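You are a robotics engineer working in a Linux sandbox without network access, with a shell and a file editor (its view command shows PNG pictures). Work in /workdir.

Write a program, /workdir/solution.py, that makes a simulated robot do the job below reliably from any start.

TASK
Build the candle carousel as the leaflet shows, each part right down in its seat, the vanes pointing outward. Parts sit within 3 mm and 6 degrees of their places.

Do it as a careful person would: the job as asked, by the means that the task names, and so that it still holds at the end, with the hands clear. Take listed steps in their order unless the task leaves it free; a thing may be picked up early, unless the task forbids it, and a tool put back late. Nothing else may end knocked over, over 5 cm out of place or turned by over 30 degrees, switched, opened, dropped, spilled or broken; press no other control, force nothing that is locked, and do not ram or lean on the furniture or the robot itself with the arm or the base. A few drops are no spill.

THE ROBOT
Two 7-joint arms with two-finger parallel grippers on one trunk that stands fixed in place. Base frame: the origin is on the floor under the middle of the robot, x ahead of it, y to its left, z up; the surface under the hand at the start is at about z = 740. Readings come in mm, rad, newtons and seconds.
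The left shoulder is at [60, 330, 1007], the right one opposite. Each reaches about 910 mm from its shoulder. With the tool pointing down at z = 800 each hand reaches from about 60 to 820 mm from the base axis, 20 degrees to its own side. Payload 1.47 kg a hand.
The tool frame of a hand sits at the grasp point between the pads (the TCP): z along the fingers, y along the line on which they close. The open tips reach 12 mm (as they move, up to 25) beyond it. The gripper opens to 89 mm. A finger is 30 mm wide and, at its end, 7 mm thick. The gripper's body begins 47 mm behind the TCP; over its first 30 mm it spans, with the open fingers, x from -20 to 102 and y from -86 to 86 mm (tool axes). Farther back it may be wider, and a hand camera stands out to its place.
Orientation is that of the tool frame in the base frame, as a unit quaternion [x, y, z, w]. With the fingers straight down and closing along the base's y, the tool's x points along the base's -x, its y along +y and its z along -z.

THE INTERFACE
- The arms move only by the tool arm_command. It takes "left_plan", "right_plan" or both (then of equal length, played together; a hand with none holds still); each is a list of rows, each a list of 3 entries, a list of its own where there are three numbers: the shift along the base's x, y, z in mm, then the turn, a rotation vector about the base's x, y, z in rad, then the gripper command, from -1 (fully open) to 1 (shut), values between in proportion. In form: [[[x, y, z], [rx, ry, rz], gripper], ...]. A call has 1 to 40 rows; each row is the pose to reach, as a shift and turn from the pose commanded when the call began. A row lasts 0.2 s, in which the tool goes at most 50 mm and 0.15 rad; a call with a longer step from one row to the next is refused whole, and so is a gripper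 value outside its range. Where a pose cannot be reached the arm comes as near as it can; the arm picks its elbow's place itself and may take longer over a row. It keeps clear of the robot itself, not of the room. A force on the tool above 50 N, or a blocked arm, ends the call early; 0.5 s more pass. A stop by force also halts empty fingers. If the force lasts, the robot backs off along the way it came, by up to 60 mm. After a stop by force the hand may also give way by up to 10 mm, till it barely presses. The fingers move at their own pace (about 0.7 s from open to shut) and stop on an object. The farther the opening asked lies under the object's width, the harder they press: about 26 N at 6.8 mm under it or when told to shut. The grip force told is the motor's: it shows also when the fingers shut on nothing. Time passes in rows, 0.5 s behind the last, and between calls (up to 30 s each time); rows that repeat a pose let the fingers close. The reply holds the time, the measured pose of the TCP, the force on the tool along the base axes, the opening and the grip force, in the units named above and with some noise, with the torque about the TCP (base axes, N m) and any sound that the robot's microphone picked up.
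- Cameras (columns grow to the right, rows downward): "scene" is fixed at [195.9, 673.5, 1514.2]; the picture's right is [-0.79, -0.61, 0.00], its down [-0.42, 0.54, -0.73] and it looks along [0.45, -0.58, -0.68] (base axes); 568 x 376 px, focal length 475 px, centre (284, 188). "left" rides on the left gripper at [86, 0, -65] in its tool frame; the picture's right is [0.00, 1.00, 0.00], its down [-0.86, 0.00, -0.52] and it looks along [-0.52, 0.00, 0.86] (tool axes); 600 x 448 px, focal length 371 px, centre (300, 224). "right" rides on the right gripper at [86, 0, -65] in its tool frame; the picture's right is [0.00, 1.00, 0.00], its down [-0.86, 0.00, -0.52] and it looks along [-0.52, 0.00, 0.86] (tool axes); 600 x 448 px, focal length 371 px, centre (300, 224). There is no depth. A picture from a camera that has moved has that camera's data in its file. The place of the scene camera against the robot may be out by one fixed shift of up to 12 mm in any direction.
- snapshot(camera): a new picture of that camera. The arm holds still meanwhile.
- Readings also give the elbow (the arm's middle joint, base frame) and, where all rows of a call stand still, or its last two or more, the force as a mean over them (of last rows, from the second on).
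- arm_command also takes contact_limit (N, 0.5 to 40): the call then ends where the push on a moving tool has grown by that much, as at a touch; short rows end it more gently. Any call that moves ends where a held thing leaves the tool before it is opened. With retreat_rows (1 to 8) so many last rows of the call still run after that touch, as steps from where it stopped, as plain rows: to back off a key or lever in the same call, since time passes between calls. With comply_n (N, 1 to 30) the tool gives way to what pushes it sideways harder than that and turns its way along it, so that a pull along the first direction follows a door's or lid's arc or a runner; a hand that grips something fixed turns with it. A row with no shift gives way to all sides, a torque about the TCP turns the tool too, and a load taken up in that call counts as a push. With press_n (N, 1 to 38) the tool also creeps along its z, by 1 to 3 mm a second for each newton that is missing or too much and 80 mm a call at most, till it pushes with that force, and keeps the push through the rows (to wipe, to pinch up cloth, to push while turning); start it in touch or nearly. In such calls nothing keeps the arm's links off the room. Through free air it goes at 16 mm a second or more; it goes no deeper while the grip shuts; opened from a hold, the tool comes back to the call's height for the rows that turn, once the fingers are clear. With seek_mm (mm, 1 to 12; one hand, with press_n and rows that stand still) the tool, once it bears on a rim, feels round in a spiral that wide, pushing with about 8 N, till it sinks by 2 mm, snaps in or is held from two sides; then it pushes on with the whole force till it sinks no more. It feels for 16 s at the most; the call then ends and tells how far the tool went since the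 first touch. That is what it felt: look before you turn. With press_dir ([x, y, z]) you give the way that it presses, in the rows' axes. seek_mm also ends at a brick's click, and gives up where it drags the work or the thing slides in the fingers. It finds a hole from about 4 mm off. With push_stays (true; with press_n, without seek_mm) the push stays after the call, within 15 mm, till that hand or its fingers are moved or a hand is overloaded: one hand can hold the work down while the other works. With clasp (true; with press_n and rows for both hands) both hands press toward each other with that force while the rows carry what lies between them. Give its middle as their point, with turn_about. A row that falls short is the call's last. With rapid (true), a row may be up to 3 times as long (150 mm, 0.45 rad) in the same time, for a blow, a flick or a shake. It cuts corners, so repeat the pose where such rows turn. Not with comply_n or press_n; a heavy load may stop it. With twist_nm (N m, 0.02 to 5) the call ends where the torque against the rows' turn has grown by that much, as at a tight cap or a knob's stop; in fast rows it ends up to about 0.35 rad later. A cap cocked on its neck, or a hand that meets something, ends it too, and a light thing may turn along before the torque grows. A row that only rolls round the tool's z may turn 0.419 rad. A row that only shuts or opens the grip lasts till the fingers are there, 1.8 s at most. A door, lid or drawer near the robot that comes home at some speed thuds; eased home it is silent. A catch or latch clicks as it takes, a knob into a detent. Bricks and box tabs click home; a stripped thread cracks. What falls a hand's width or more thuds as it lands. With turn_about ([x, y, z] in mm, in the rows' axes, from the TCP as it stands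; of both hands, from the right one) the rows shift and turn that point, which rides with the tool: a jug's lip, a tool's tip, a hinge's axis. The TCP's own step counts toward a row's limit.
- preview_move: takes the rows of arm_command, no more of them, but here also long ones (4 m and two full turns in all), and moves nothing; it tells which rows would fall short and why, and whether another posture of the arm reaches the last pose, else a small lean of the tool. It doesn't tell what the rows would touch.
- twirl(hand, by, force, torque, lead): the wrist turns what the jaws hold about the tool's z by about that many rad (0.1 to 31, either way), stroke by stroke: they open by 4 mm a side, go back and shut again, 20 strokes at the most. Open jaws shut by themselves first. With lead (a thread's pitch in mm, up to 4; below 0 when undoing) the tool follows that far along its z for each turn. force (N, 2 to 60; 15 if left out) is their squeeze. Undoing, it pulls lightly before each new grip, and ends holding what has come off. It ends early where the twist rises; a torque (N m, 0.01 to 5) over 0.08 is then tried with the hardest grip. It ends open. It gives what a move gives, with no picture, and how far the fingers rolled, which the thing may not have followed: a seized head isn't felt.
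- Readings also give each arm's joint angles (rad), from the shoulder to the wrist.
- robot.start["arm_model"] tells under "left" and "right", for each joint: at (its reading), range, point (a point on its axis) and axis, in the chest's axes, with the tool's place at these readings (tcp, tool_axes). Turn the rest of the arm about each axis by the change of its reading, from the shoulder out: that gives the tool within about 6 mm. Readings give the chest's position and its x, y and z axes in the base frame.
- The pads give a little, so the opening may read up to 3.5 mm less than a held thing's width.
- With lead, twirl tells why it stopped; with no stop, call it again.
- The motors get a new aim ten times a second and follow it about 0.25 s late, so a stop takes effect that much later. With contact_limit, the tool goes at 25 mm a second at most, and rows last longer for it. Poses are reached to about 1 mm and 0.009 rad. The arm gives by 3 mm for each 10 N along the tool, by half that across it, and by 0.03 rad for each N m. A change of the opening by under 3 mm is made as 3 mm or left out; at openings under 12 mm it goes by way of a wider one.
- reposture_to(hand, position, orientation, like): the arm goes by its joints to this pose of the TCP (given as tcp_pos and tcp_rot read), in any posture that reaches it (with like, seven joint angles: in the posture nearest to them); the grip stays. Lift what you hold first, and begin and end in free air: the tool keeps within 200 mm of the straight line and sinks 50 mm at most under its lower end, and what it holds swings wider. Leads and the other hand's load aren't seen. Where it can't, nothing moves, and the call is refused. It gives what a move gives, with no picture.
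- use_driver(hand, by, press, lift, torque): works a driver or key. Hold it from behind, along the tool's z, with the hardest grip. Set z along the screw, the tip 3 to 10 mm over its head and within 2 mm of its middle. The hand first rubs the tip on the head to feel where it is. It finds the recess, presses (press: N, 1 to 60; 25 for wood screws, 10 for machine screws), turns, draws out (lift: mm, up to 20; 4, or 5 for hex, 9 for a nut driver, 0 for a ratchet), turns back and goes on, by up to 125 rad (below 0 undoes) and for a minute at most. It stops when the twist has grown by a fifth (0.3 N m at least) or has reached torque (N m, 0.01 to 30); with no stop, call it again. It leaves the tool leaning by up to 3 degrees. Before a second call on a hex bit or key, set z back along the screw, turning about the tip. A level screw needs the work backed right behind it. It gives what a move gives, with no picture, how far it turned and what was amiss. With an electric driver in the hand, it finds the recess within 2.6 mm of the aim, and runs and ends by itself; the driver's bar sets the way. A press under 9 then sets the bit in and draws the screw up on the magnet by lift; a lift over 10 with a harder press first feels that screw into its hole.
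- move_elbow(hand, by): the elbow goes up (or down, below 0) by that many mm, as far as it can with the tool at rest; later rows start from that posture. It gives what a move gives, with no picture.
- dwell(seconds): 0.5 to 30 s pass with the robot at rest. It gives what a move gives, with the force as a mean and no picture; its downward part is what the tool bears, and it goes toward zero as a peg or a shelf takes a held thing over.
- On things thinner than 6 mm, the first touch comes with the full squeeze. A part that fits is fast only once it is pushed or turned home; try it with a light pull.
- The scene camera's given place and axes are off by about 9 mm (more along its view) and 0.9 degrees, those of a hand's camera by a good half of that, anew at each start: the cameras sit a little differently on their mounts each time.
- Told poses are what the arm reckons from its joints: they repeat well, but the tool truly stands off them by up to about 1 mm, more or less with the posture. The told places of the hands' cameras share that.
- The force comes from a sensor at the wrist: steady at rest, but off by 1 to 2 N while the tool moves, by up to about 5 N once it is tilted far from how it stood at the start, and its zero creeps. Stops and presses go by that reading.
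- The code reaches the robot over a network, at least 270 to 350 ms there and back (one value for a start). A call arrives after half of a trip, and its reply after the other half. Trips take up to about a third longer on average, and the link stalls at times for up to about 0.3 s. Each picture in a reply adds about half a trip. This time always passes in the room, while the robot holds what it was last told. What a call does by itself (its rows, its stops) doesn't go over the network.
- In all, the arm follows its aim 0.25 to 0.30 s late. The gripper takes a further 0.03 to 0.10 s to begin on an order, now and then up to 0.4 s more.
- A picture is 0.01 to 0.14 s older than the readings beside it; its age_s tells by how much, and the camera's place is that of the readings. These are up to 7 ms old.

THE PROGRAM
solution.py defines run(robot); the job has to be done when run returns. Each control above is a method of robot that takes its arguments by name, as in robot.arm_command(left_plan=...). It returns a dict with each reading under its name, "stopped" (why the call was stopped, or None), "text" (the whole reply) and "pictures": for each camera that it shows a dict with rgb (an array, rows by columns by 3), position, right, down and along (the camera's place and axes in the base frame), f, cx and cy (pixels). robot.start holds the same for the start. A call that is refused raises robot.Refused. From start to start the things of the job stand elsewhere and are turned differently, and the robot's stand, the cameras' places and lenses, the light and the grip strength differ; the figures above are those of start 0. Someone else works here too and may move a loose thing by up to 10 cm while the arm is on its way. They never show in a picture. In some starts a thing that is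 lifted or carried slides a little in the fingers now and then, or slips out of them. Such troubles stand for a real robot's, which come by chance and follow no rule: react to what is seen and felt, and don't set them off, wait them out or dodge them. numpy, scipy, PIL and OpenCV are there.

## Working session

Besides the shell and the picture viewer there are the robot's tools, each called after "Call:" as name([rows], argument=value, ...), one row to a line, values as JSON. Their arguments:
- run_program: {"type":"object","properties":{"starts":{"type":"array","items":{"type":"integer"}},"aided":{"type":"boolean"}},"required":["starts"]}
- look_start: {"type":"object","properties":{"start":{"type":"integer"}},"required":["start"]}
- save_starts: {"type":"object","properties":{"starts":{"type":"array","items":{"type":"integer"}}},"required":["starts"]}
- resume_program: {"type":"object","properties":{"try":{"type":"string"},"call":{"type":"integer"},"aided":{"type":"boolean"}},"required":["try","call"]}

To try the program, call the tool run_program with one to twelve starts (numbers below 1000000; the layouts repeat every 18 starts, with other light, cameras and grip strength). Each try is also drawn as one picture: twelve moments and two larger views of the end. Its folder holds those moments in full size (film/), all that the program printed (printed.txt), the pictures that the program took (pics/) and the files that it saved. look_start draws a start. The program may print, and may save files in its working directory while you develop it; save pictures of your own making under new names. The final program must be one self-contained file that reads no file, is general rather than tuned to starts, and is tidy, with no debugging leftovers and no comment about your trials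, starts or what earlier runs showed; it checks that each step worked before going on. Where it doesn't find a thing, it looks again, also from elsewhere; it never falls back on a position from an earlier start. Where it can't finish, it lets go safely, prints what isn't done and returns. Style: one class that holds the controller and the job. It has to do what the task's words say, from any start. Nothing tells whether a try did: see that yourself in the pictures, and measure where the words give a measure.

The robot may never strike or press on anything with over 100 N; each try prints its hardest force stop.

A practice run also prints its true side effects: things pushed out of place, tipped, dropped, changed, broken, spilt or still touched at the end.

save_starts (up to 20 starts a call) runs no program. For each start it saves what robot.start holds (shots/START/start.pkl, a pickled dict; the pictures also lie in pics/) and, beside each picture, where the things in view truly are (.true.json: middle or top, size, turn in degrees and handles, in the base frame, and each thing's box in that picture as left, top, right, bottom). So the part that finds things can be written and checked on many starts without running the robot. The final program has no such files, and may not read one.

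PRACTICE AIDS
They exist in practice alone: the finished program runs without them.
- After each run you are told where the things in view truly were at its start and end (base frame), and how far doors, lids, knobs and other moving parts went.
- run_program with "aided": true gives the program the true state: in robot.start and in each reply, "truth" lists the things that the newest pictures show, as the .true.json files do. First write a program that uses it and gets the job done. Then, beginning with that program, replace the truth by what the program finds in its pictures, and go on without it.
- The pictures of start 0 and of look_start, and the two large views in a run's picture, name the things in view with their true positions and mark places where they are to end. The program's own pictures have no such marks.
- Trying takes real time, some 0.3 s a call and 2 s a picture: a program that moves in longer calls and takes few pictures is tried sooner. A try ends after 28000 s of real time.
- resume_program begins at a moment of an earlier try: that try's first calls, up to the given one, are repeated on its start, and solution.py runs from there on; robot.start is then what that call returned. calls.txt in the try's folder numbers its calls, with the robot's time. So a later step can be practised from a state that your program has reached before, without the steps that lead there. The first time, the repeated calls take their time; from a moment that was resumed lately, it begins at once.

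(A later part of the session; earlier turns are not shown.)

```bash
cd /workdir; cat src/a_geom.py src/b_parts.py src/c_vision.py
```

```text
"""Builds the candle carousel with two arms, guided by the cameras on the hands.

Lengths are in mm and poses are 4 x 4 matrices. A part's frame has z up and its origin under its middle.
"""
from collections import Counter
from contextlib import suppress
from functools import cache, partial
from itertools import pairwise, product
from types import SimpleNamespace

import cv2
import numpy as np
from numpy.linalg import inv, norm
from scipy.spatial import ConvexHull, KDTree
from scipy.spatial.transform import Rotation

TABLE = 740.0
SIDE = {"left": 1, "right": -1}


# ---------------------------------------------------------------- geometry

def frame(turn, at):
    """Pose(s) from rotation matrices and positions."""
    pose = np.zeros(np.shape(turn)[:-2] + (4, 4))
    pose[..., :3, :3], pose[..., :3, 3], pose[..., 3, 3] = turn, at, 1
    return pose


def shift(x=0.0, y=0.0, z=0.0):
    return frame(np.eye(3), (x, y, z))


def screw(step):
    """Pose from a shift and a rotation vector."""
    return frame(Rotation.from_rotvec(step[3:]).as_matrix(), step[:3])


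def turn(axis, degrees):
    return screw(np.radians(degrees) * np.eye(6)["xyz".index(axis) + 3])


def gap(start, end):
    """Shift and rotation vector that lead from one pose to another, in the outer axes."""
    relative = end[..., :3, :3] @ np.swapaxes(start[..., :3, :3], -1, -2)
    return np.concatenate([end[..., :3, 3] - start[..., :3, 3], Rotation.from_matrix(relative).as_rotvec()], -1)


def between(start, end, share):
    step = gap(start, end) * share
    return frame(screw(step)[:3, :3] @ start[:3, :3], start[:3, 3] + step[:3])


def apply(pose, points):
    return points @ np.swapaxes(pose[..., :3, :3], -1, -2) + pose[..., None, :3, 3]


DOWN = turn("y", 180)


# ---------------------------------------------------------------- shapes

def lathe(*profile, at=(0, 0), corners=32, phase=0.0):
    """Corner points of a body of revolution, from (radius, height) pairs."""
    angles = np.radians(phase + np.arange(corners) * 360 / corners)
    return np.array([(at[0] + r * np.cos(a), at[1] + r * np.sin(a), z) for r, z in profile for a in angles])


def block(xs, ys, zs):
    return np.array(list(product(xs, ys, zs)), float)


def circle(radius, count, phase=0.0):
    return lathe((radius, 0), corners=count, phase=phase)[:, :2]


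def piece(colour, points, traced=True):
    """A convex piece of one colour. Only the outlines of traced pieces are sought in pictures."""
    flat = np.ptp(points[:, 2]) == 0
    hull = ConvexHull(np.vstack([points, points - (0, 0, 0.01)]) if flat else points)
    return SimpleNamespace(colour=colour, points=points, traced=traced, flat=flat,
                           planes=np.unique(hull.equations.round(5), axis=0))


def plate(colour, outline, height):
    """An upright prism that is traced by the rim of its top."""
    top = outline + (0, 0, height)
    return [piece(colour, np.vstack([outline, top]), False), piece(colour, top)]


def hole(radius, z, at=(0, 0), **form):
    return piece("dark", lathe((radius, z), at=at, **form))


def rack(length, width, height, screws):
    return [piece("brown", block((-length / 2, length / 2), (-width / 2, width / 2), (0, height)))] + [
        piece("white", lathe((3.2, height + 0.5), at=(x, 0))) for x in (-screws, screws)]


def tip(opening):
    """How far the fingers reach beyond the tool's origin."""
    return np.sqrt(55 ** 2 - (opening / 2 - 9) ** 2) - 30


def fingers(opening):
    end, pieces = tip(opening) - 2.2, []
    for side in (-1, 1):
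        for x, ys, zs, traced in ((14.8, (0.13, 2.25), (-38, 1.13), True), (15.67, (2.25, 7), (-38, 0), True),
                                  (7.5, (7, 14), (-38, -8.9), True), (22, (2, 40), (-50, -32), False)):
            corners = block((-x, x), side * (opening / 2 + np.array(ys)), end + np.array(zs))
            pieces.append(piece("black", corners, traced))
    return pieces


CUPS, PILLAR_HOLES, TREE_HOLES, VANE_HOLES = circle(85, 4, 45), circle(66, 2), circle(30, 3, 90), circle(18.5, 6)
BLADE = np.array([(x, s * y, z) for x, y in ((34, 9.1), (87.8, 20.8), (97.8, 12)) for s in (-1, 1) for z in (-1, 1)])
SHAPES = {
    "base": plate("brown", lathe((116.9, 0), corners=8, phase=22.5), 22) + [hole(5.28, 21.7, at) for at in PILLAR_HOLES]
    + [piece("brass", lathe((14.3, 24.6))), piece("brass", lathe((2.5, 24), (2.5, 32)), False)]
    + [piece("brass", lathe(*form, at=at)) for at in CUPS for form in ([(17.2, 24.6)], [(9.7, 24), (9.7, 40)])],
    "turntable": plate("white", lathe((43.7, 0), corners=64), 10) + [hole(3.05, 9.6, at) for at in TREE_HOLES]
    + [piece("white", lathe((9, 10), (9, 32)), False), hole(3.1, 31)],
    "tree": [piece("green", lathe((11.35, 13.4), (11.35, 22.8), (7.5, 28.2))),
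             piece("green", lathe((9.1, 28.2), (9.1, 34.3), (5.6, 40.5))),
             piece("green", lathe((6.5, 40.5), (6.5, 42), (0.5, 55.5))), piece("wood", lathe((6.3, 9), (6.3, 13.4))),
             piece("wood", lathe((2, 0), (2.9, 0.9), (2.9, 9)))],
    "pillar": [piece("wood", lathe((9, 13), (9, 133))), piece("wood", lathe((5, 133), (5, 143.5), (4, 146))),
               piece("wood", lathe((4, 0), (5, 2.5), (5, 13)))]
    + [piece("red", lathe((9.05, z - 1.6), (9.05, z + 1.6))) for z in (26.8, 34.8, 110.7, 118.7)],
    "beam": plate("red", block((-82, 82), (-12, 12), [0]), 14) + [hole(3.4, 13.3)]
    + [hole(5.4, 13.3, at) for at in PILLAR_HOLES],
    "spindle": [piece("brass", lathe((1.3, 0), (2.8, 3.5), (2.8, 127))), piece("brass", lathe((7.9, 127), (7.9, 141))),
                piece("brass", lathe((2.8, 141), (2.8, 161), (1.8, 164)))],
    "candle": [piece("red", lathe((5.65, 0), (6.75, 1.1), (6.75, 60), (2.3, 67)))],
    "hub": plate("red", lathe((27.3, 0), corners=48), 16) + [hole(3.2, 15.5)]
    + [hole(5.33, 15.5, at, corners=4, phase=45 + 60 * k) for k, at in enumerate(VANE_HOLES)],
    "vane": [piece("wood", block((-4.9, 36.6), (-5, 5), (0, 11.2))),
             piece("wood", apply(shift(z=5.6) @ turn("x", 30), BLADE)),
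             piece("wood", block((-3.5, 3.5), (-3.5, 3.5), (-11.7, 0)))],
    "vane rack": rack(200, 22, 22, 92), "candle rack": rack(210, 30, 19, 97),
    "pillar rack": rack(180, 30, 29.5, 82), "tree rack": rack(170, 30, 13.5, 77),
    "leaflet": [piece("paper", apply(turn("y", 29.8), block((0, 3), (-213, 213), (0, 305))))],
}


def thing(kind, pose, parent=None, pieces=None):
    """Something with a pose, which is relative to its parent (a hand or the part it sits on) if it has one."""
    return SimpleNamespace(kind=kind, pose=pose, parent=parent, pieces=SHAPES[kind] if pieces is None else pieces)


def located(item, view=None):
    """Pose in the base frame. A view's hand counts where it was when the picture was taken."""
    if view is not None and item is view.hand:
        return view.tool
    return item.pose if item.parent is None else located(item.parent, view) @ item.pose


def lineage(item):
    return [] if item is None else [item] + lineage(item.parent)


# ---------------------------------------------------------------- pictures

FOCAL, CENTRE = 370.6, np.array([299.5, 223.5])
MOUNT = shift(86.3, 0, -64.5) @ turn("y", -31.13) @ turn("z", 90)
TABLE_GREY = 140.0
# Colour clusters: middle and spread of log lightness, log red/green and log green/blue, with the table as grey.
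TINTS = {
    "table": [(4.95, 0.0, 0.0, 0.17, 0.025, 0.03), (4.35, 0.0, 0.0, 0.3, 0.04, 0.045)],
    "white": [(5.4, 0.01, 0.01, 0.11, 0.025, 0.03)],
    "paper": [(5.2, 0.04, 0.085, 0.12, 0.025, 0.03), (4.92, 0.06, 0.13, 0.14, 0.025, 0.035)],
    "brown": [(3.71, 0.45, 0.31, 0.35, 0.08, 0.09), (4.48, 0.37, 0.26, 0.15, 0.04, 0.05),
              (4.62, 0.3, 0.2, 0.16, 0.05, 0.04)],
    "wood": [(4.45, 0.35, 0.49, 0.22, 0.05, 0.06), (4.76, 0.27, 0.42, 0.13, 0.04, 0.05),
             (5.04, 0.18, 0.36, 0.11, 0.035, 0.045), (5.23, 0.11, 0.28, 0.11, 0.035, 0.05)],
    "brass": [(3.72, 0.55, 1.1, 0.25, 0.13, 0.26), (4.25, 0.39, 1.03, 0.25, 0.08, 0.24),
              (4.73, 0.26, 0.87, 0.14, 0.05, 0.1), (5.1, 0.12, 0.64, 0.16, 0.06, 0.12)],
    "red": [(3.75, 1.5, 0.13, 0.3, 0.22, 0.07), (4.42, 1.07, 0.04, 0.16, 0.12, 0.06),
            (4.72, 0.72, 0.03, 0.2, 0.17, 0.05)],
    "green": [(3.85, -0.68, 0.6, 0.25, 0.14, 0.12)],
    "dark": [(2.9, 0.2, 0.04, 0.3, 0.3, 0.08)],
}
TINT_NAMES = np.array([name for name, clusters in TINTS.items() for _ in clusters])
TINT_FORMS = np.vstack(list(TINTS.values())).astype(np.float32)


def tints(rgb):
    """For each pixel, the chance that it belongs to each colour cluster."""
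    log = np.log(np.maximum(rgb, 0) + 12)
    score = -np.log(TINT_FORMS[:, 3:]).sum(1)
    for k, value in enumerate((log.mean(-1), log[..., 0] - log[..., 1], log[..., 1] - log[..., 2])):
        score = score - 4 * np.log1p(((value[..., None] - TINT_FORMS[:, k]) / TINT_FORMS[:, k + 3]) ** 2 / 7)
    chance = np.exp(score - score.max(-1, keepdims=True))
    return chance / chance.sum(-1, keepdims=True)


def project(points):
    return points[..., :2] / np.maximum(points[..., 2:], 1.0) * FOCAL + CENTRE


def in_picture(pixels, border=5):
    return (abs(pixels - CENTRE) < CENTRE - border).all(-1)


def in_camera(item, view):
    return inv(located(view.hand.camera, view)) @ located(item, view)


def contour(flat, points, step):
    """Evenly spaced points on the convex outline that the points have in a projection, and its outward normals."""
    first = cv2.convexHull(flat.astype(np.float32), returnPoints=False)[:, 0]
    second = np.roll(first, -1)
    sides = flat[second] - flat[first]
    lengths = norm(sides, axis=1) + 1e-9
    ends = np.cumsum(lengths)
    count = int(np.clip(ends[-1] / step, 8, 300))
    along = (np.arange(count) + 0.5) * ends[-1] / count
    k = np.searchsorted(ends, along)
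    rest = ((ends[k] - along) / lengths[k])[:, None]
    return points[first[k]] * rest + points[second[k]] * (1 - rest), sides[k, ::-1] * (1, -1) / lengths[k, None]


def first_hits(view, things, pixels):
    """Depth and colour of the nearest piece that each pixel looks at, and the id of the thing it belongs to."""
    depth, colour, owner = np.full(len(pixels), np.inf), np.full(len(pixels), "", "U8"), np.zeros(len(pixels), int)
    rays = np.c_[(pixels - CENTRE) / FOCAL, np.ones(len(pixels))]
    for item in things:
        pose = in_camera(item, view)
        eye = inv(pose)[:3, 3]
        for part in item.pieces:
            corners = project(apply(pose, part.points))
            near = np.flatnonzero(((pixels >= corners.min(0)) & (pixels <= corners.max(0))).all(1))
            if len(near):
                slope = rays[near] @ pose[:3, :3] @ part.planes[:, :3].T + 1e-12
                reach = -(part.planes[:, :3] @ eye + part.planes[:, 3]) / slope
                enter, leave = np.where(slope < 0, reach, 0).max(1), np.where(slope > 0, reach, np.inf).min(1)
                front = enter - 1.5 * (part.colour == "dark")
                hit = (enter < leave) & (front < depth[near])
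                depth[near[hit]], colour[near[hit]], owner[near[hit]] = front[hit], part.colour, id(item)
    return depth, colour, owner


def outline(view, item, others):
    """The points of a thing's outlines that should show against another colour."""
    pose, rows = in_camera(item, view), [np.zeros((0, 6))]
    for k, part in enumerate(item.pieces):
        corners = apply(pose, part.points)
        if part.traced and corners[:, 2].min() > 5:
            points, normals = contour(project(corners), part.points, 3)
            rows.append(np.c_[points, normals, np.full(len(points), k)])
    rows = np.vstack(rows)
    rows = rows[in_picture(project(apply(pose, rows[:, :3])))]
    seen, normals, index = apply(pose, rows[:, :3]), rows[:, 3:5], rows[:, 5].astype(int)
    own = np.array([part.colour for part in item.pieces])[index]
    things = [item] + [other for other in others + [view.fingers] if other is not item]
    both = np.vstack([project(seen) - 2.5 * normals, project(seen) + 2.5 * normals])
    (_, depth), (inner, outer), (owner, _) = (np.split(values, 2) for values in first_hits(view, things, both))
    keep = (owner == id(item)) & (inner == own) & (outer != own) & (outer != "black") & (depth > seen[:, 2] - 4)
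    return SimpleNamespace(view=view, item=item, points=rows[keep, :3], normals=normals[keep], index=index[keep],
                           colour=own[keep], beyond=outer[keep])


def find_edges(trace, width):
    """Seeks each outline point's edge across the outline, within so many pixels."""
    seen = apply(in_camera(trace.item, trace.view), trace.points)
    trace.slack = np.clip(0.65 * FOCAL / np.median(seen[:, 2]), 1.3, 3) if trace.item.kind != "fingers" else 1.3
    pixels, width = project(seen), max(width, round(trace.slack + 0.7))
    offsets = np.arange(-width - 3, width + 3.1, 0.5)
    spots = (pixels[:, None] + offsets[:, None] * trace.normals[:, None]).astype(np.float32)
    strips = cv2.remap(trace.view.image, spots, None, cv2.INTER_LINEAR, borderMode=cv2.BORDER_REPLICATE)
    mirroring = trace.item.kind == "spindle"
    own = np.isin(TINT_NAMES, ["dark"] + ["brown", "wood"] * mirroring + [part.colour for part in trace.item.pieces])
    match = (tints(strips) * (own & (trace.beyond[:, None] != TINT_NAMES))[:, None]).sum(-1)
    if mirroring:
        unlike = np.clip(norm(strips - strips[:, -3:].mean(1, keepdims=True), axis=-1) / 30 - 0.3, 0, 1)
        match = np.where(trace.beyond[:, None] == "", np.maximum(match, unlike), match)
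    lightness = 2.0 * (trace.colour == "white") - np.isin(trace.colour, ("dark", "black"))
    match = np.where(lightness[:, None], lightness[:, None] * np.log(strips.sum(-1) + 30), match)
    change = norm(strips[:, 4:-8] - strips[:, 8:-4], axis=-1)
    fall = match[:, 2:-10] - match[:, 10:-2]
    merit = np.clip(fall, 0, 0.6) * np.sqrt(change) * np.exp(-0.3 * (offsets[6:-6] / width) ** 2)
    row, best = np.arange(len(pixels)), merit.argmax(1)
    window = strips[row[:, None], best[:, None] + np.arange(1, 12)]
    across = window[:, :2].mean(1) - window[:, -2:].mean(1)
    slope = np.maximum(-np.diff(np.einsum("ijk,ik->ij", window, across)), 0) ** 2
    offset = offsets[best + 6] + slope @ (np.arange(10) / 2 - 2.25) / (slope.sum(1) + 1e-9)
    trace.edges = pixels + offset[:, None] * trace.normals
    trace.found = (fall[row, best] > 0.25) & (change[row, best] > 6)


def misses(trace):
    """How far each outline point lies from its edge, and how that changes with the point's place before the camera."""
    seen = apply(in_camera(trace.item, trace.view), trace.points)
    slope = np.c_[trace.normals, -(trace.normals * seen[:, :2]).sum(1) / seen[:, 2]] * FOCAL / seen[:, 2:]
    return ((project(seen) - trace.edges) * trace.normals).sum(1), slope, seen


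def freedom(item, shifts, degrees, pivot=None):
    """How far a thing may be off its pose, along and about a pivot's axes (else its parent's, at its origin)."""
    pivot = shift(*item.pose[:3, 3]) if pivot is None else pivot
    spread = np.r_[np.broadcast_to(shifts, 3), np.radians(np.broadcast_to(degrees, 3))]
    return SimpleNamespace(item=item, spread=spread, pivot=pivot, rest=inv(pivot) @ item.pose)


def fit(views, freedoms, traced, others, widths=(8, 4, 2)):
    """Moves the free things till the outlines of the traced ones lie on the edges in the pictures."""
    steps, prior = np.zeros((len(freedoms), 6)), np.concatenate([free.spread + 1e-6 for free in freedoms]) ** -2.0
    for width in widths:
        traces = [outline(view, view.fingers if item == "fingers" else item, others)
                  for view in views for item in traced]
        traces = [trace for trace in traces if len(trace.points)]
        for trace in traces:
            find_edges(trace, width)
        for scale in (width / 2, width / 3, width / 4, width / 4):
            normal, pull = np.diag(prior), -prior * steps.ravel()
            for trace in traces:
                miss, slope, seen = misses(trace)
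                jac = np.zeros((len(miss), len(freedoms), 6))
                camera = trace.view.hand.camera
                for k, free in enumerate(freedoms):
                    sign = any(free.item is link for link in lineage(trace.item)) - (free.item is camera)
                    if sign:
                        axes = in_camera(free.item, trace.view) @ inv(free.rest)
                        lever = np.cross(seen - axes[:3, 3], slope)
                        jac[:, k] = sign * np.c_[slope @ axes[:3, :3], lever @ axes[:3, :3]]
                jac = jac.reshape(len(miss), -1)
                weight = trace.found / (1 + (miss / max(scale, trace.slack / 2.6)) ** 2) / max(scale, 1.5) ** 2
                # Blur and glare may swell or shrink a whole outline a little, which tells nothing about the pose.
                swell = weight / np.sqrt(weight.sum() + 0.5 ** -2)
                normal += jac.T @ (jac * weight[:, None]) - np.outer(swell @ jac, swell @ jac)
                pull -= jac.T @ (miss * weight) - (swell @ jac) * (swell @ miss)
            steps += np.linalg.solve(normal, pull).reshape(-1, 6)
            for free, step in zip(freedoms, steps):
                free.item.pose = free.pivot @ screw(step) @ free.rest
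    return traces


def align_tip(view, item, pivot):
    """Swings a held rod about the pivot's y till its tip lies where it shows against a plain ground."""
    end, root = project(apply(in_camera(item, view), np.array([(0, 0, 0), (0, 0, 30)])))
    along, steps = (end - root) / norm(end - root), np.arange(-26, 26, 0.5)
    spots = end + steps[:, None, None] * along + np.outer((-1.5, 0, 1.5, -12, 12), along[::-1] * (1, -1))
    strips = cv2.remap(view.image, spots.astype(np.float32), None, cv2.INTER_LINEAR, borderMode=cv2.BORDER_REPLICATE)
    unlike = norm(strips[:, :3, None] - strips[:, None, 3:], axis=-1).min(2).mean(1)
    near = np.cumsum(np.minimum(unlike, 24) - 12).argmax()
    fall = np.maximum(-np.gradient(unlike), 0) ** 2 * (abs(steps - steps[near] + 1) < 3)
    if abs(steps[near]) < 18:
        poses = [pivot @ turn("y", angle) @ inv(pivot) @ item.pose for angle in np.arange(-6, 6, 0.05)]
        reach = (project(apply(inv(view.hand.camera.pose) @ np.array(poses), item.pieces[0].points)) - end) @ along
        item.pose = poses[abs(reach.max(1) - fall @ steps / (fall.sum() + 1e-9)).argmin()]


def support(traces, item):
    """The share of a thing's visible outline that lies on edges (small pieces count more), and its length in points."""
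    hits = total = count = 0
    for trace in traces:
        if trace.item is item:
            weight = np.bincount(trace.index)[trace.index] ** -0.5
            hits += weight @ (trace.found & (abs(misses(trace)[0]) < trace.slack))
            total, count = total + weight.sum(), count + len(weight)
    return hits / max(total, 1e-9), count
```

```bash
cd /workdir/tmp; cat ov2.py; cat p12.py; ls ../tries 2>/dev/null | tail -3; ls .. ; sed -n 1,260p ../src/e_plan.py
```

```text
"""python ov2.py RUN n.. [crop] [xS] [k=kind,...] : fits nothing; shows outline points green (supported) / red using the NEXT picture's model"""
from ov import *
def show(v,things,traced,S=2,crop=None,w=2):
    im=cv2.resize(np.clip((v.image/255)**0.7*255,0,255).astype(np.uint8),None,fx=S,fy=S,interpolation=cv2.INTER_CUBIC)
    for t in traced:
        tr=outline(v,t,things)
        if not len(tr.points): continue
        find_edges(tr,w); ok=tr.found&(abs(misses(tr)[0])<tr.slack)
        for p,o,f in zip(project(apply(in_camera(t,v),tr.points)),ok,tr.found):
            cv2.circle(im,tuple(int(round(x)) for x in (p+0.5)*S-0.5),1 if S>1 else 0,(0,255,0) if o else (255,255,0) if f else (255,0,255),-1)
    if crop: im=im[crop[1]*S:crop[3]*S,crop[0]*S:crop[2]*S]
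    return im
def sheet(ims):
    c=min(len(ims),max(1,1500//ims[0].shape[1]))
    while len(ims)%c: ims.append(ims[0]*0)
    Image.fromarray(np.vstack([np.hstack(ims[i:i+c]) for i in range(0,len(ims),c)])).save('/workdir/tmp/a.png')
if __name__=='__main__':
    crop=None; ims=[]; S=1; ns=[]; kinds=None; nxt=0
    for a in sys.argv[1:]:
        if a[:2]=='k=': kinds=a[2:].split(',')
        elif '_' in a: d=glob.glob('/workdir/runs/'+a)[0]
        elif ',' in a: crop=list(map(int,a.split(',')))
        elif a[0]=='x': S=int(a[1:])
        elif a=='next': nxt=1
        else: ns.append((d,int(a)))
    for d,n in ns:
        D=world(d,n); v=mkview(D); T=[thing(k,p) for k,p,h in D['things']]
        N=world(d,n+nxt)['things']
        if len(N)==len(T):
            for t,(k,p,h),(_,_,h0) in zip(T,N,D['things']):
                if not h and not h0: t.pose=p
        im=show(v,T,[t for t in T if not kinds or t.kind in kinds],S,crop).copy(); cv2.putText(im,str(n),(3,15),0,0.5,(255,255,0),1); ims.append(im)
    sheet(ims)
"""job state from a logged picture"""
from p2 import *
import ov
def state(run,n):
    d=glob.glob('/workdir/runs/'+run)[0]; D=ov.world(d,n); K=[thing(k,p) for k,p,h in D['things']]
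    J=world(DIRS[0]); J.table=np.array([(300,-620),(1000,640)]); J.things=K; J.base=next(t for t in K if t.kind=='base')
    for st in J.seats:
        st.part=None
        if not any(t.kind==st.on for t in J.assembly()): continue
        for t in K:
            if t.kind==st.kind and t.parent is None and norm(t.pose[:3,3]-J.seat_pose(st)[:3,3])<4:
                t.parent=J.carrier(st); t.pose=inv(located(t.parent))@t.pose; st.part=t
    return J,d
if __name__=='__main__':
    J,d=state('026_start122',192); it=min(J.loose('vane'),key=lambda t:t.pose[2,2]); seats=[s for s in J.seats if not s.part]
    P=J.plan_relay(it,seats); h=P.hand; print(h.name,P.cost,P.target[:3,3],pitch(it.pose@P.held))
    goal=shift(z=LIFT)@it.pose@P.held; h.angles=inverse(h.arm,h.side,goal[None],P.angles[None].copy())[0][0]; h.pose=h.aim=goal; h.opening=10
    it.pose,it.parent,h.load=inv(P.held),h,it
    g=shift(z=LIFT)@P.target@P.held; q,ok=inverse(h.arm,h.side,g[None]); print(h.angles.round(2),q.round(2),ok,goal[:3,3].round(),g[:3,3].round(),g[:3,2].round(2))
    boxes,pts=hand_boxes(10,10),J.obstacles(); print(J.clearance(h,np.array([h.angles,q[0]]),boxes,pts))
    for path in J.routes(h,q[0]):
        poses=forward(h.arm,path)[0]; ch=spaced(poses,14,0.1); c=J.clearance(h,path[ch],boxes,pts); k=c.argmin(); print(round(c.min()),k,len(ch),poses[ch[k],:3,3].round(),poses[:,2,3].max().round(),end=' | ')
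    print()
    for path in list(J.routes(h,q[0]))[-1:]:
        poses=forward(h.arm,path)[0]; ch=spaced(poses,25,0.2); ps=poses[ch]
        for a,b,c,p in zip(room(ps,boxes,pts,J.floor),link_room(h.arm,path[ch],pts),room(ps@it.pose,part_boxes('vane'),pts,J.floor),ps): print(round(a),round(b),round(c),p[:3,3].round(),p[:3,2].round(1))
dev
pics
runs
shots
solution.py
src
start0
tmp


# ---------------------------------------------------------------- reach and room

def read_arm(model, chest):
    """An arm's joint axes in the base frame."""
    return SimpleNamespace(
        at=np.array(model["at"]), limits=np.array(model["range"]).T, points=apply(chest, np.array(model["point"])),
        axes=np.array(model["axis"]) @ chest[:3, :3].T / norm(model["axis"], axis=1)[:, None],
        tool=chest @ frame(Rotation.from_matrix(np.transpose(model["tool_axes"])).as_matrix(), model["tcp"]))


def forward(arm, angles):
    """Tool poses, joint axes and joint points for rows of joint angles."""
    pose, axes, points = np.eye(4)[None].repeat(len(angles), 0), [], []
    for axis, point, angle in zip(arm.axes, arm.points, (angles - arm.at).T):
        axes.append(pose[:, :3, :3] @ axis)
        points.append(pose[:, :3, :3] @ point + pose[:, :3, 3])
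        rotation = Rotation.from_rotvec(angle[:, None] * axis).as_matrix()
        pose = pose @ frame(rotation, point - rotation @ point)
    return pose @ arm.tool, np.stack(axes, 1), np.stack(points, 1)


def inverse(arm, side, poses, seeds=None):
    """Joint angles that reach the poses with the elbow up (or near the seeds), and whether they do."""
    if seeds is None:
        out = (poses @ shift(z=-250))[:, :2, 3] - arm.points[0, :2]
        bearing = -side * np.arctan2(out[:, 1], out[:, 0])
        seeds = np.tile([0, 0.3, 0, 1.6, 0, 1.2, 0], (len(poses), 1))
        seeds[:, 0] = bearing
        seeds[:, 1] = (norm(out, axis=1) - 420) / 350
        seeds[:, 3] = 2.0 - seeds[:, 1]
        reached, axes, _ = forward(arm, seeds)
        relative = Rotation.from_matrix((inv(reached) @ poses)[:, :3, :3]).as_quat(canonical=True)
        seeds[:, 6] = 2 * np.arctan2(relative[:, 2], relative[:, 3]) * np.sign(axes[0, 6] @ reached[0, :3, 2])
    low, high = arm.limits[0] + 0.2, arm.limits[1] - 0.2
    low[3] = 0.62
    angles = np.clip(seeds, low, high)
    for _ in range(25):
        reached, axes, points = forward(arm, angles)
        error = gap(reached, poses) / [300, 300, 300, 1, 1, 1]
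        if abs(error).max() < 2e-4:
            break
        jac = np.concatenate([np.cross(axes, reached[:, None, :3, 3] - points) / 300, axes], 2)
        free = np.ones_like(angles)
        for _ in range(2):
            j = jac * free[..., None]
            step = (j @ np.linalg.solve(np.swapaxes(j, 1, 2) @ j + 0.002 * np.eye(6), error[..., None]))[..., 0]
            free = ~((angles >= high) & (step > 0) | (angles <= low) & (step < 0)) * free
        angles = np.clip(angles + step * 0.4 / np.maximum(0.4, abs(step).max(1, keepdims=True)), low, high)
    return angles, norm(error, axis=1) < 0.003


def awkwardness(angles):
    """A cost for a stretched or swivelled elbow, and for a wrist that is straight or near its end."""
    return (9 * np.maximum(0.95 - angles[..., 3], 0) + 5 * np.maximum(abs(angles[..., 6]) - 2.55, 0)
            + 7 * np.maximum(0.35 - abs(angles[..., 5]), 0) + 1.5 * abs(angles[..., 2]) + 0.3 * abs(angles[..., 4]))


@cache
def cloud(kind):
    """Points on the surface of a kind of thing."""
    spacing, found = {"leaflet": 12, "base": 4}.get(kind, 3), []
    for part in SHAPES[kind]:
        for a, b, c in [] if part.flat else part.points[ConvexHull(part.points).simplices]:
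            steps = np.linspace(0, 1, int(max(norm(b - a), norm(c - a), norm(c - b)) / spacing * 1.5) + 2)
            u, v = (grid.reshape(-1, 1) for grid in np.meshgrid(steps, steps))
            found.append(a + u * (b - a) + u * v * (c - b))
    points = np.vstack(found)
    cells = np.round(points / spacing).astype(int)
    outermost = np.argsort(-norm(points - points.mean(0), axis=1))
    return points[outermost[np.unique(cells[outermost], axis=0, return_index=True)[1]]]


def clouds(things):
    return np.vstack([np.zeros((0, 3))] + [apply(located(item), cloud(item.kind)) for item in things])


def hand_boxes(opening, narrowest):
    """The gripper as boxes in the tool frame, mirrored in y: low corner, high corner and the margin to keep."""
    end, half = tip(opening), opening / 2
    return np.array([
        (-15.7, narrowest / 2, end - 38, 15.7, half + 7, tip(narrowest), 0.5),
        (-7.5, half, end - 38, 7.5, half + 14, end - 10, 1.5), (-15, half, -47, 15, half + 20, end - 30, 3),
        (-15, half, -47, 15, half + 28, end - 38, 3), (-15, half, -77, 15, half + 46, end - 55, 3),
        (-21, 0, -77, 21, 51, -47, 5), (-30, 0, -105, 30, 51, -77, 6), (-42, 0, -250, 42, 51, -105, 6),
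        (-62, 0, -125, -30, 22, -76, 6), (72, 0, -105, 114, 14, -56, 8), (35, 0, -128, 80, 10, -88, 8)])


def room(poses, boxes, points, floor=-np.inf):
    """For each pose, how far the boxes stay from the points and over the floor, beyond their margins (25 at most)."""
    low, high, margin = boxes[:, :3], boxes[:, 3:6], boxes[:, 6]
    corners = np.array([block((a[0], b[0]), (-b[1], b[1]), (a[2], b[2])) for a, b in zip(low, high)])
    heights = (corners @ poses[:, None, 2, :3, None])[..., 0].min(-1) + poses[:, None, 2, 3]
    result = np.minimum((heights - margin).min(1) - floor, 25)
    points = points[points[:, 2] > heights.min() - 35]
    for k in np.flatnonzero(result > -1):
        local = apply(inv(poses[k]), points[points[:, 2] > heights[k].min() - 35])
        local[:, 1] = abs(local[:, 1])
        local = local[((local > low.min(0) - 35) & (local < high.max(0) + 35)).all(1), None]
        if len(local):
            apart = np.maximum(low - local, local - high)
            outside = norm(np.maximum(apart, 0), axis=2) + np.minimum(apart.max(2), 0)
            result[k] = min(result[k], (outside - margin).min())
    return result


@cache
def part_boxes(kind):
    bounds = [(part.points.min(0), part.points.max(0), abs(part.points[:, 1]).max())
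              for part in SHAPES[kind] if not part.flat]
    return np.array([(low[0], 0, low[2], high[0], half, high[2], 2) for low, high, half in bounds])


def distance(points, start, end):
    """How near the nearest point comes to a straight stretch."""
    share = np.clip((points - start) @ (end - start) / norm(end - start) ** 2, 0, 1)[:, None]
    return norm(points - start - share * (end - start), axis=1).min(initial=np.inf)


def link_room(arm, angles, points):
    """For each posture, how far the forearm and the wrist stay from the points."""
    poses, _, joints = forward(arm, angles)
    result = np.full(len(angles), 25.0)
    for k, (elbow, wrist, knuckle) in enumerate(zip(joints[:, 3], joints[:, 5], (poses @ shift(z=-247))[:, :3, 3])):
        near = points[points[:, 2] > min(elbow[2], wrist[2], knuckle[2]) - 95]
        result[k] = min(25, distance(near, elbow, wrist) - 68, distance(near, wrist, knuckle) - 68)
    return result


def spaced(poses, length, angle):
    """Indices into a dense path such that each step is at most that long and turns at most that far."""
    steps = gap(poses[:-1], poses[1:])
    along = np.r_[0, np.cumsum(np.maximum(norm(steps[:, :3], axis=1) / length, norm(steps[:, 3:], axis=1) / angle))]
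    return np.searchsorted(along, np.linspace(0, along[-1], int(along[-1]) + 2)[1:] - 1e-9)


# ---------------------------------------------------------------- grasps and seats

def gripping(width, play, places, spins, *stretches):
    """How a kind of part is gripped: its width there, the fingers' play before they shut, where along its x and how low
    they may reach, and the turns about its z after which it fits alike. If it lies, it is held somewhere along one of
    the stretches (from, to, width), of which only the first leaves its foot free."""
    return SimpleNamespace(width=width, play=play, places=places, spins=spins, stretches=stretches)


ROUND = tuple(range(0, 360, 15))
RODS = ("tree", "pillar", "spindle", "candle")
GRIPS = {
    "turntable": gripping(18, 12, [(0, 13)], ROUND),
    "tree": gripping(22.6, 8, [(0, 13.5)], ROUND, (14, 23, 22.6), (28, 35, 18.2)),
    "pillar": gripping(18, 10, [(0, 106)], ROUND, (85, 132, 18), (14, 85, 18)),
    "beam": gripping(24, 8, [(x, 2.5) for x in (0, 30, -30, 52, -52)], (0, 180), (-30, 30, 14)),
    "spindle": gripping(15.8, 10, [(0, 126.5)], ROUND, (127, 141, 15.8), (50, 105, 5.6)),
    "candle": gripping(13.5, 10, [(0, 38)], ROUND, (28, 60, 13.5), (2, 28, 13.5)),
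    "hub": gripping(54.6, 10, [(0, 2.5)], ROUND),
    "vane": gripping(10, 5, [(16.5, 2), (12, 2), (12, 4)], (0,), (6, 30, 15), (45, 72, 37)),
}
# The leaflet's steps: the kind of part, what it sits on, how high over its seat it meets a rim, and its seats.
STEPS = [
    ("turntable", "base", (8,), [shift(z=24.2)]),
    ("tree", "turntable", (9,), [shift(*at, 1) for at in TREE_HOLES]),
    ("pillar", "base", (13,), [shift(*at, 9) for at in PILLAR_HOLES]),
    ("beam", "base", (13,), [shift(z=142)]),
    ("spindle", "beam", (123, 23.2), [shift(z=-109)]),
    ("candle", "base", (15.5,), [shift(*at, 24.5) for at in CUPS]),
    ("hub", "spindle", (23,), [shift(z=141)]),
    ("vane", "hub", (11.2,), [shift(*VANE_HOLES[k], 16.5) @ turn("z", 60 * k) for k in (0, 3, 1, 4, 2, 5)]),
]
# How far the seated parts that carry others may be off, in mm and degrees.
PLAY = {"turntable": ((0.25, 0.25, 0), (0, 0, 4)), "beam": ((0.3, 0.3, 0), (0, 0, 0.2)),
        "hub": ((0.4, 0.4, 0.1), (1.5, 1.5, 5))}
# Where a part is tried round a hole, in mm: first along the camera's line of sight, where pictures tell least.
FEELING = [(0, 0), (1, 0), (-1, 0), (0, 1), (0, -1), (2, 0.5), (-2, -0.5), (-1.6, 1.3), (1.6, -1.3),
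           (3.2, 0), (-3.2, 0), (0.5, 2.1), (-0.5, -2.1)]
# Where a hand stops to look the table over, as x, y, yaw and pitch on its own side.
STATIONS = [
    [(600, 130, 10, 0), (600, 400, 40, 0), (640, 420, 180, 31), (430, 420, 180, 31), (450, 150, 170, 31),
     (640, 150, 170, 31)],
    [(400, 280, 180, 20), (540, 540, 190, 31), (690, 290, 180, 40), (550, 280, 180, 31), (600, 20, 150, 35)]]
HOVER, LIFT, RETREAT = 80, 50, 70
TALLEST = TABLE + 205
ATTEMPTS = 12  # So many goes at one seat, or at moving its part, before the job is given up.
DEAR = 10  # A plan that costs more is worth looking beyond.
SQUEEZE, RISKY = 2.5, 20  # How far the gripper's margins may be cut into, and what that costs.


def grasp(cost, pose, width, play, spins, fit_for_seat=True):
    """A tool pose in a part's frame. The spins are turns about the part's z that give grasps as good."""
    return SimpleNamespace(cost=cost, pose=pose, width=width, play=play, spins=spins, fit_for_seat=fit_for_seat)


@cache
def square_grasps(kind):
    """Grasps from a part's top with the pads flat on it, cheapest first. A pitch above zero raises the camera."""
    grip, found = GRIPS[kind], []
    flips = (0, 180) if kind == "vane" else (0,)
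    forms = [(flip / 70, flip, pitch, np.clip(pitch / 3, -9, 9) * (grip.spins == ROUND))
             for flip, pitch in product(flips, (0, 8, -8, 16, -16, 25, -25, 35, 45, 55))]
    if grip.spins == ROUND:
        forms += [(9, spin, pitch, 9 * np.sign(pitch))
                  for spin in (0, 5, 10) for pitch in (12, -12, 16, -16, 20, -20, 30, 40, 50)]
    for (k, (x, low)), (cost, spin, pitch, aside) in product(enumerate(grip.places), forms):
        lift = (15.7 - abs(aside)) * abs(np.sin(np.radians(pitch)))
        pose = shift(x, 0, low + lift) @ turn("z", spin) @ DOWN @ turn("y", pitch) @ shift(aside, 0, -tip(grip.width))
        if room(pose[None], hand_boxes(grip.width + 3, grip.width + 3), cloud(kind))[0] > -0.3:
            cost += abs(pitch) / 12 + 0.3 * (pitch < 0) + 0.8 * k + 6 * (kind == "candle" and pitch > 35)
            found.append(grasp(cost, pose, grip.width, grip.play, grip.spins))
    return sorted(found, key=lambda option: option.cost)


def straddling_grasps(item, stretch):
    """Grasps across a lying part that stop just short of the table. A vane is so held by its edges."""
    (start, end, width), vane, rod, found = stretch, item.kind == "vane", item.kind in RODS, []
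    main, axis, points = stretch == GRIPS[item.kind].stretches[0], item.pose[:3, 2 if rod else 0], clouds([item])
    across = np.cross((0, 0, 1), axis) / norm(axis[:2])
    zone = (item.pose @ shift(z=0 if rod else 5.75 if vane else 7))[:3, 3] + np.outer(np.arange(start, end), axis)
    floor, boxes = max(points[:, 2].min(), TABLE), hand_boxes(width + 8, width)
    if main:
        places = (8, 12, 16) if vane else range(-12, len(zone) + 15, 2)
    else:
        places = np.linspace(-8, len(zone) + 8, 4)
    leans, pitches = ((0, 15, -15, 28, -28), ()) if vane else ((0,), (-8, 55))
    for lean, flip, pitch in product(leans, (0, 180), (0, 15, -15, 25, -25, 35, -35, 45) + pitches):
        options = []
        for place in places:
            pose = frame(np.c_[axis, across, np.cross(axis, across)], zone[0] + place * axis)
            pose = pose @ turn("x", lean) @ turn("z", flip) @ DOWN @ turn("y", pitch) @ shift(z=-tip(width) - 20)
            pose = pose @ shift(z=min((room(pose[None], boxes[:1], zone[:0], floor + 0.8)[0]) / -pose[2, 2], 26))
            local, held = apply(inv(pose), zone), inv(item.pose) @ pose
            contact = np.sum((abs(local[:, 0]) < 14) & (local[:, 2] < tip(width) - 1.5))
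            askew = vane and not main and abs((turn("x", -30) @ held)[2, 1]) > 0.3
            snag = max(-0.3 - room(pose[None], hand_boxes(width + 3, width + 3), points, floor)[0], 0)
            if contact >= 5 and not askew and snag <= 2 * overturned(item):
                lowest = apply(held, block((-15.7, 15.7), [0], [tip(width)]))[:, 2].min()
                fit_for_seat = main and rod and lowest > start - 3.5
                cost = abs(pitch) / 25 + abs(lean) / 12 + max(14 - contact, 0) / 4 + (2 + 10 * vane) * (not main) + snag
                options.append(grasp(cost + rod * (1 - fit_for_seat - place / 100), held, width, 8, (0,), fit_for_seat))
        found += sorted(options, key=lambda option: option.cost)[:3 if vane and main else 2]
    return found


def grasps(item):
    """All grasps that come at a loose part from above."""
    stretches = GRIPS[item.kind].stretches if item.pose[2, 2] < 0.9 else ()
    found = [option for stretch in stretches for option in straddling_grasps(item, stretch)]
    return square_grasps(item.kind) * bool(item.pose[2, 2] > 0.6) + sorted(found, key=lambda option: option.cost)


def overturned(item):
    return item.kind not in RODS and item.pose[2, 2] < 0.6


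def hover_height(seat):
    return seat.rims[0] + (20 if seat.kind == "spindle" else 40)


def upright(pose):
    """The pose turned to stand upright, with its heading kept."""
    return shift(*pose[:3, 3]) @ turn("z", np.degrees(np.arctan2(pose[1, 0], pose[0, 0])))
```

```bash
cd /workdir/tmp; cat ov.py; OMP_NUM_THREADS=1 python ov2.py 027_start144 98 102 106 111 112 114 k=spindle
```

```text
"""python ov.py RUN n1 n2 ... [crop x0,y0,x1,y1] : overlays the world model (as it was at the NEXT picture) on pictures"""
from lib import *
import os
def world(d,n):
    return pickle.load(open('%s/v%03d.pkl'%(d,n),'rb'))
def mkview(D):
    H=thing('hand',D['tool'],None,[]); H.name=D['hand']; H.camera=thing('camera',D['camera'],H,[])
    v=SimpleNamespace(hand=H,tool=D['tool'],image=D['image'].astype(np.float32),layers={},fingers=thing('fingers',np.eye(4),H,fingers(D['opening'])))
    return v
def draw(v,things,S=2,crop=None,lines=True):
    im=cv2.resize(np.clip((v.image/255)**0.75*255,0,255).astype(np.uint8),None,fx=S,fy=S,interpolation=cv2.INTER_CUBIC)
    for t in (things+[v.fingers]) if lines else []:
        tr=outline(v,t,things)
        for p in project(apply(in_camera(t,v),tr.points)):
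            cv2.circle(im,tuple(int(round(x)) for x in (p+0.5)*S-0.5),1 if S>2 else 0,(0,255,255),-1)
    if crop: im=im[crop[1]*S:crop[3]*S,crop[0]*S:crop[2]*S]
    return im
if __name__=='__main__':
    d=glob.glob('/workdir/runs/'+sys.argv[1]+'*')[0]; crop=None; ims=[]; S=1; lines=True; ns=[]
    for a in sys.argv[2:]:
        if ',' in a: crop=list(map(int,a.split(',')))
        elif a[0]=='x': S=int(a[1:])
        elif a=='raw': lines=False
        else: ns.append(int(a))
    for n in ns:
        D=world(d,n); v=mkview(D)
        im=draw(v,[thing(k,p) for k,p,h in D['things']],S,crop,lines).copy(); cv2.putText(im,str(n),(3,15),0,0.5,(255,255,0),1); ims.append(im)
    c=min(len(ims),max(1,1500//ims[0].shape[1]))
    while len(ims)%c: ims.append(ims[0]*0)
    Image.fromarray(np.vstack([np.hstack(ims[i:i+c]) for i in range(0,len(ims),c)])).save('/workdir/tmp/a.png')
```

View /workdir/tmp/a.png

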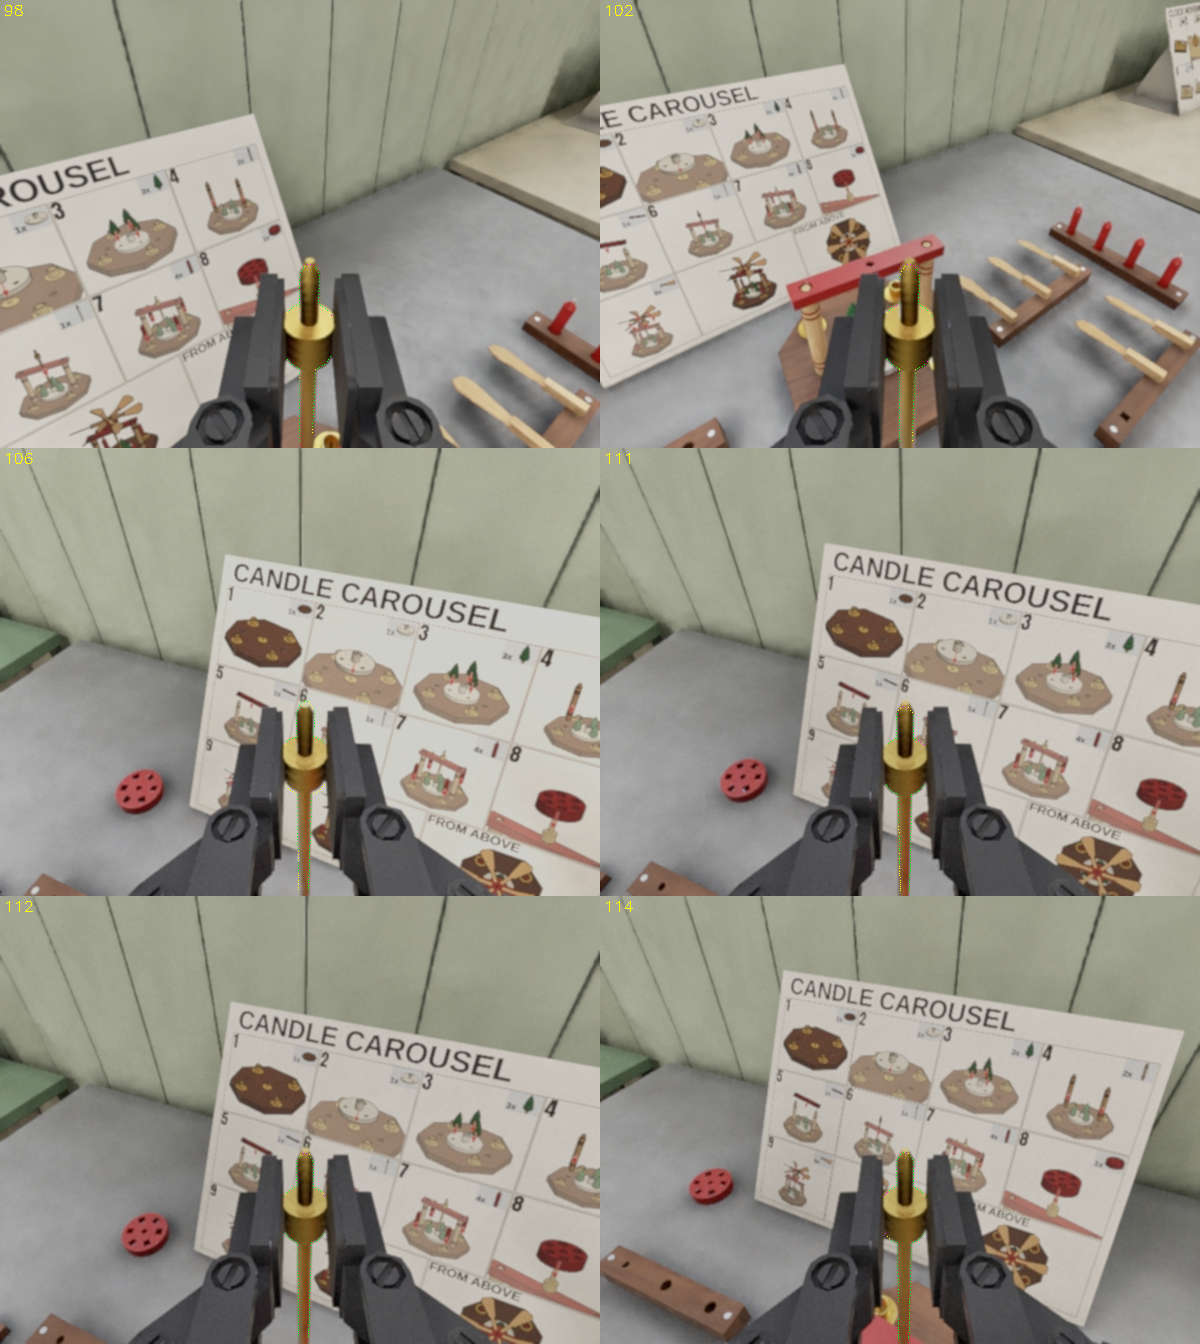

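```bash
cd /workdir; cat dev/wrap.py; grep -h "PLAN spindle" runs/*/printed.txt | awk '{print $NF}' | sort -n | uniq -c; for d in runs/02[2-7]*; do grep -H "PLAN spindle" $d/printed.txt | awk '$NF>50 {print}' ; done; grep -h "SEATED spindle" runs/0[12]*/printed.txt | awk '{for(i=1;i<=NF;i++) if($i=="spindle") print $(i+1)}' | sort -n | head -20 | tr '\n' ' '
```

```text
# ---------------------------------------------------------------- development wrapper
import pickle, time, traceback
np.set_printoptions(precision=2, suppress=True, linewidth=220)


DROP = dict(tree=0.5, vane=0.6, candle=0.3, pillar=0.25, spindle=0.25, beam=0.2, hub=0.2, turntable=0.2)
PUSH = 0.0


class Dev(CarouselBuilder):
    def __init__(self, robot):
        self.log = open("log.txt", "w", buffering=1)
        self.count, self.t0 = 0, time.time()
        super().__init__(robot)
        self.rng = rng = np.random.default_rng(int(robot.start["pictures"]["scene"]["rgb"].sum()))
        self.drops, self.pending, self.push_kind = {kind: round(rng.uniform(0.05, 0.6), 2) for kind in PARTS if rng.random() < DROP.get(kind, 0)}, None, None
        self.note("drops", self.drops)

    def note(self, *words):
        def short(w):
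            if isinstance(w, (float, np.floating)):
                return "%.2f" % w
            if isinstance(w, (tuple, list)):
                return "(" + " ".join(short(x) for x in w) + ")"
            if isinstance(w, np.ndarray) and w.shape == (6,):
                return str(np.r_[w[:3], np.degrees(w[3:])])
            return str(w)
        print("%.0f/%.0f p%d" % (self.readings["time"], time.time() - self.t0, self.count) + " c%d" % self.robot.calls, *map(short, words), file=self.log)

    def snap(self, hand):
        view = super().snap(hand)
        self.count += 1
        view.number = self.count
        index = {id(item): k for k, item in enumerate(self.things)}
        pickle.dump(dict(hand=hand.name, tool=view.tool, image=np.clip(view.image, 0, 255).astype(np.uint8), opening=hand.opening,
                         camera=hand.camera.pose, truth=self.truth(), time=self.readings["time"],
                         things=[(t.kind, located(t), any(t is h.load for h in self.hands)) for t in self.things]), open("v%03d.pkl" % self.count, "wb"))
        for t in self.truth() or []:
            kind = t["name"].split()[-1]
            mine = [centre(item) for item in self.things if item.kind == kind]
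            if mine and kind in PARTS or kind == "base" and mine:
                off = min((np.array(t["centre"]) - c for c in mine), key=norm)
                if norm(off) > (7.5 if kind == "vane" else 2.2):
                    self.note("   TRUTH", kind, t["centre"], "off", off, "tilt", t["tilt"])
        return view

    def pick(self, plan):
        super().pick(plan)
        self.pending = self.drops.pop(plan.item.kind, None) if self.rng.random() < (0.5 if plan.item.kind == "vane" else 1) else None

    def follow(self, hand, poses, **options):
        if self.pending is not None and hand.load and len(poses) > 3:
            k, self.pending = max(1, min(int(self.pending * len(poses)), 20)), None
            rows = np.array(poses[:k + 2])
            plan = [[step[:3].tolist(), step[3:].tolist(), hand.grip if n < k - 1 else 1 - (hand.opening + 8) / 44.5] for n, step in enumerate(gap(hand.aim, rows))]
            self.readings = self.robot.arm_command(**{hand.name + "_plan": plan})
            self.read(hand)
            hand.aim = hand.pose
            self.note("TEST DROP", hand.load.kind, k, len(poses), centre(hand.load))
            self.push_kind = hand.load.kind if self.rng.random() < PUSH else None
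            self.set_grip(hand, 0)
        return super().follow(hand, poses, **options)

    def plan_seating(self, items, seats):
        if self.push_kind == items[0].kind:
            self.push_kind, item = None, self.things[-1]
            if item.kind == items[0].kind:
                self.push_clear(item)
                raise RuntimeError("test push")
        return super().plan_seating(items, seats)

    def truth(self):
        return getattr(self.robot, "last_truth", None)


class Proxy:
    def __init__(self, robot):
        self.robot, self.start, self.Refused, self.calls = robot, robot.start, robot.Refused, 0
        self.record = open("calls.pkl", "wb")

    def __getattr__(self, name):
        if name == "last_truth":
        method = getattr(self.robot, name)

        def call(**arguments):
            self.calls += 1
            reply = method(**arguments)
            if name == "snapshot":
                self.last_truth = reply.get("truth")
            pickle.dump((self.calls, name, {k: v for k, v in reply.items() if k != "pictures"}), self.record)
            self.record.flush()
            return reply
        return call


def run(robot):
    job = Dev(Proxy(robot))
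    try:
        job.run()
    except Exception:
        job.note(traceback.format_exc())
        print(traceback.format_exc()[-300:])
```

```bash
cd /workdir; grep -h "PLAN spindle" runs/*/log.txt | awk '{print $NF}' | sort -n | uniq -c; for d in runs/0*; do [ -f $d/log.txt ] && grep -H "PLAN spindle" $d/log.txt | awk '$NF>40 {print}' ; done; grep -h "SEATED spindle" runs/0[12]*/log.txt | awk '{for(i=1;i<=NF;i++) if($i=="spindle") print $(i+1)}' | sort -n | head -20 | tr '\n' ' '; df -h /workdir | tail -1
```

```text
      7 -89
     40 0
     21 8
     27 16
     15 25
      2 82
      2 89
runs/020_start128/log.txt:533/600 p105 c273 PLAN spindle left 7.40 pitch 89
runs/020_start128/log.txt:566/627 p110 c286 PLAN spindle left 8.70 pitch 89
runs/027_start144/log.txt:458/641 p82 c221 PLAN spindle left 3.60 pitch 82
runs/027_start144/log.txt:650/958 p102 c321 PLAN spindle right 3.90 pitch 82
(0.32 (0.50 (0.73 (0.80 0.17 0.41 0.54 0.55 0.59 0.59 0.59 0.60 0.62 0.62 0.64 0.64 0.64 0.64 0.64 0.65 /dev/vda        252G   18G   64G  22% /
```

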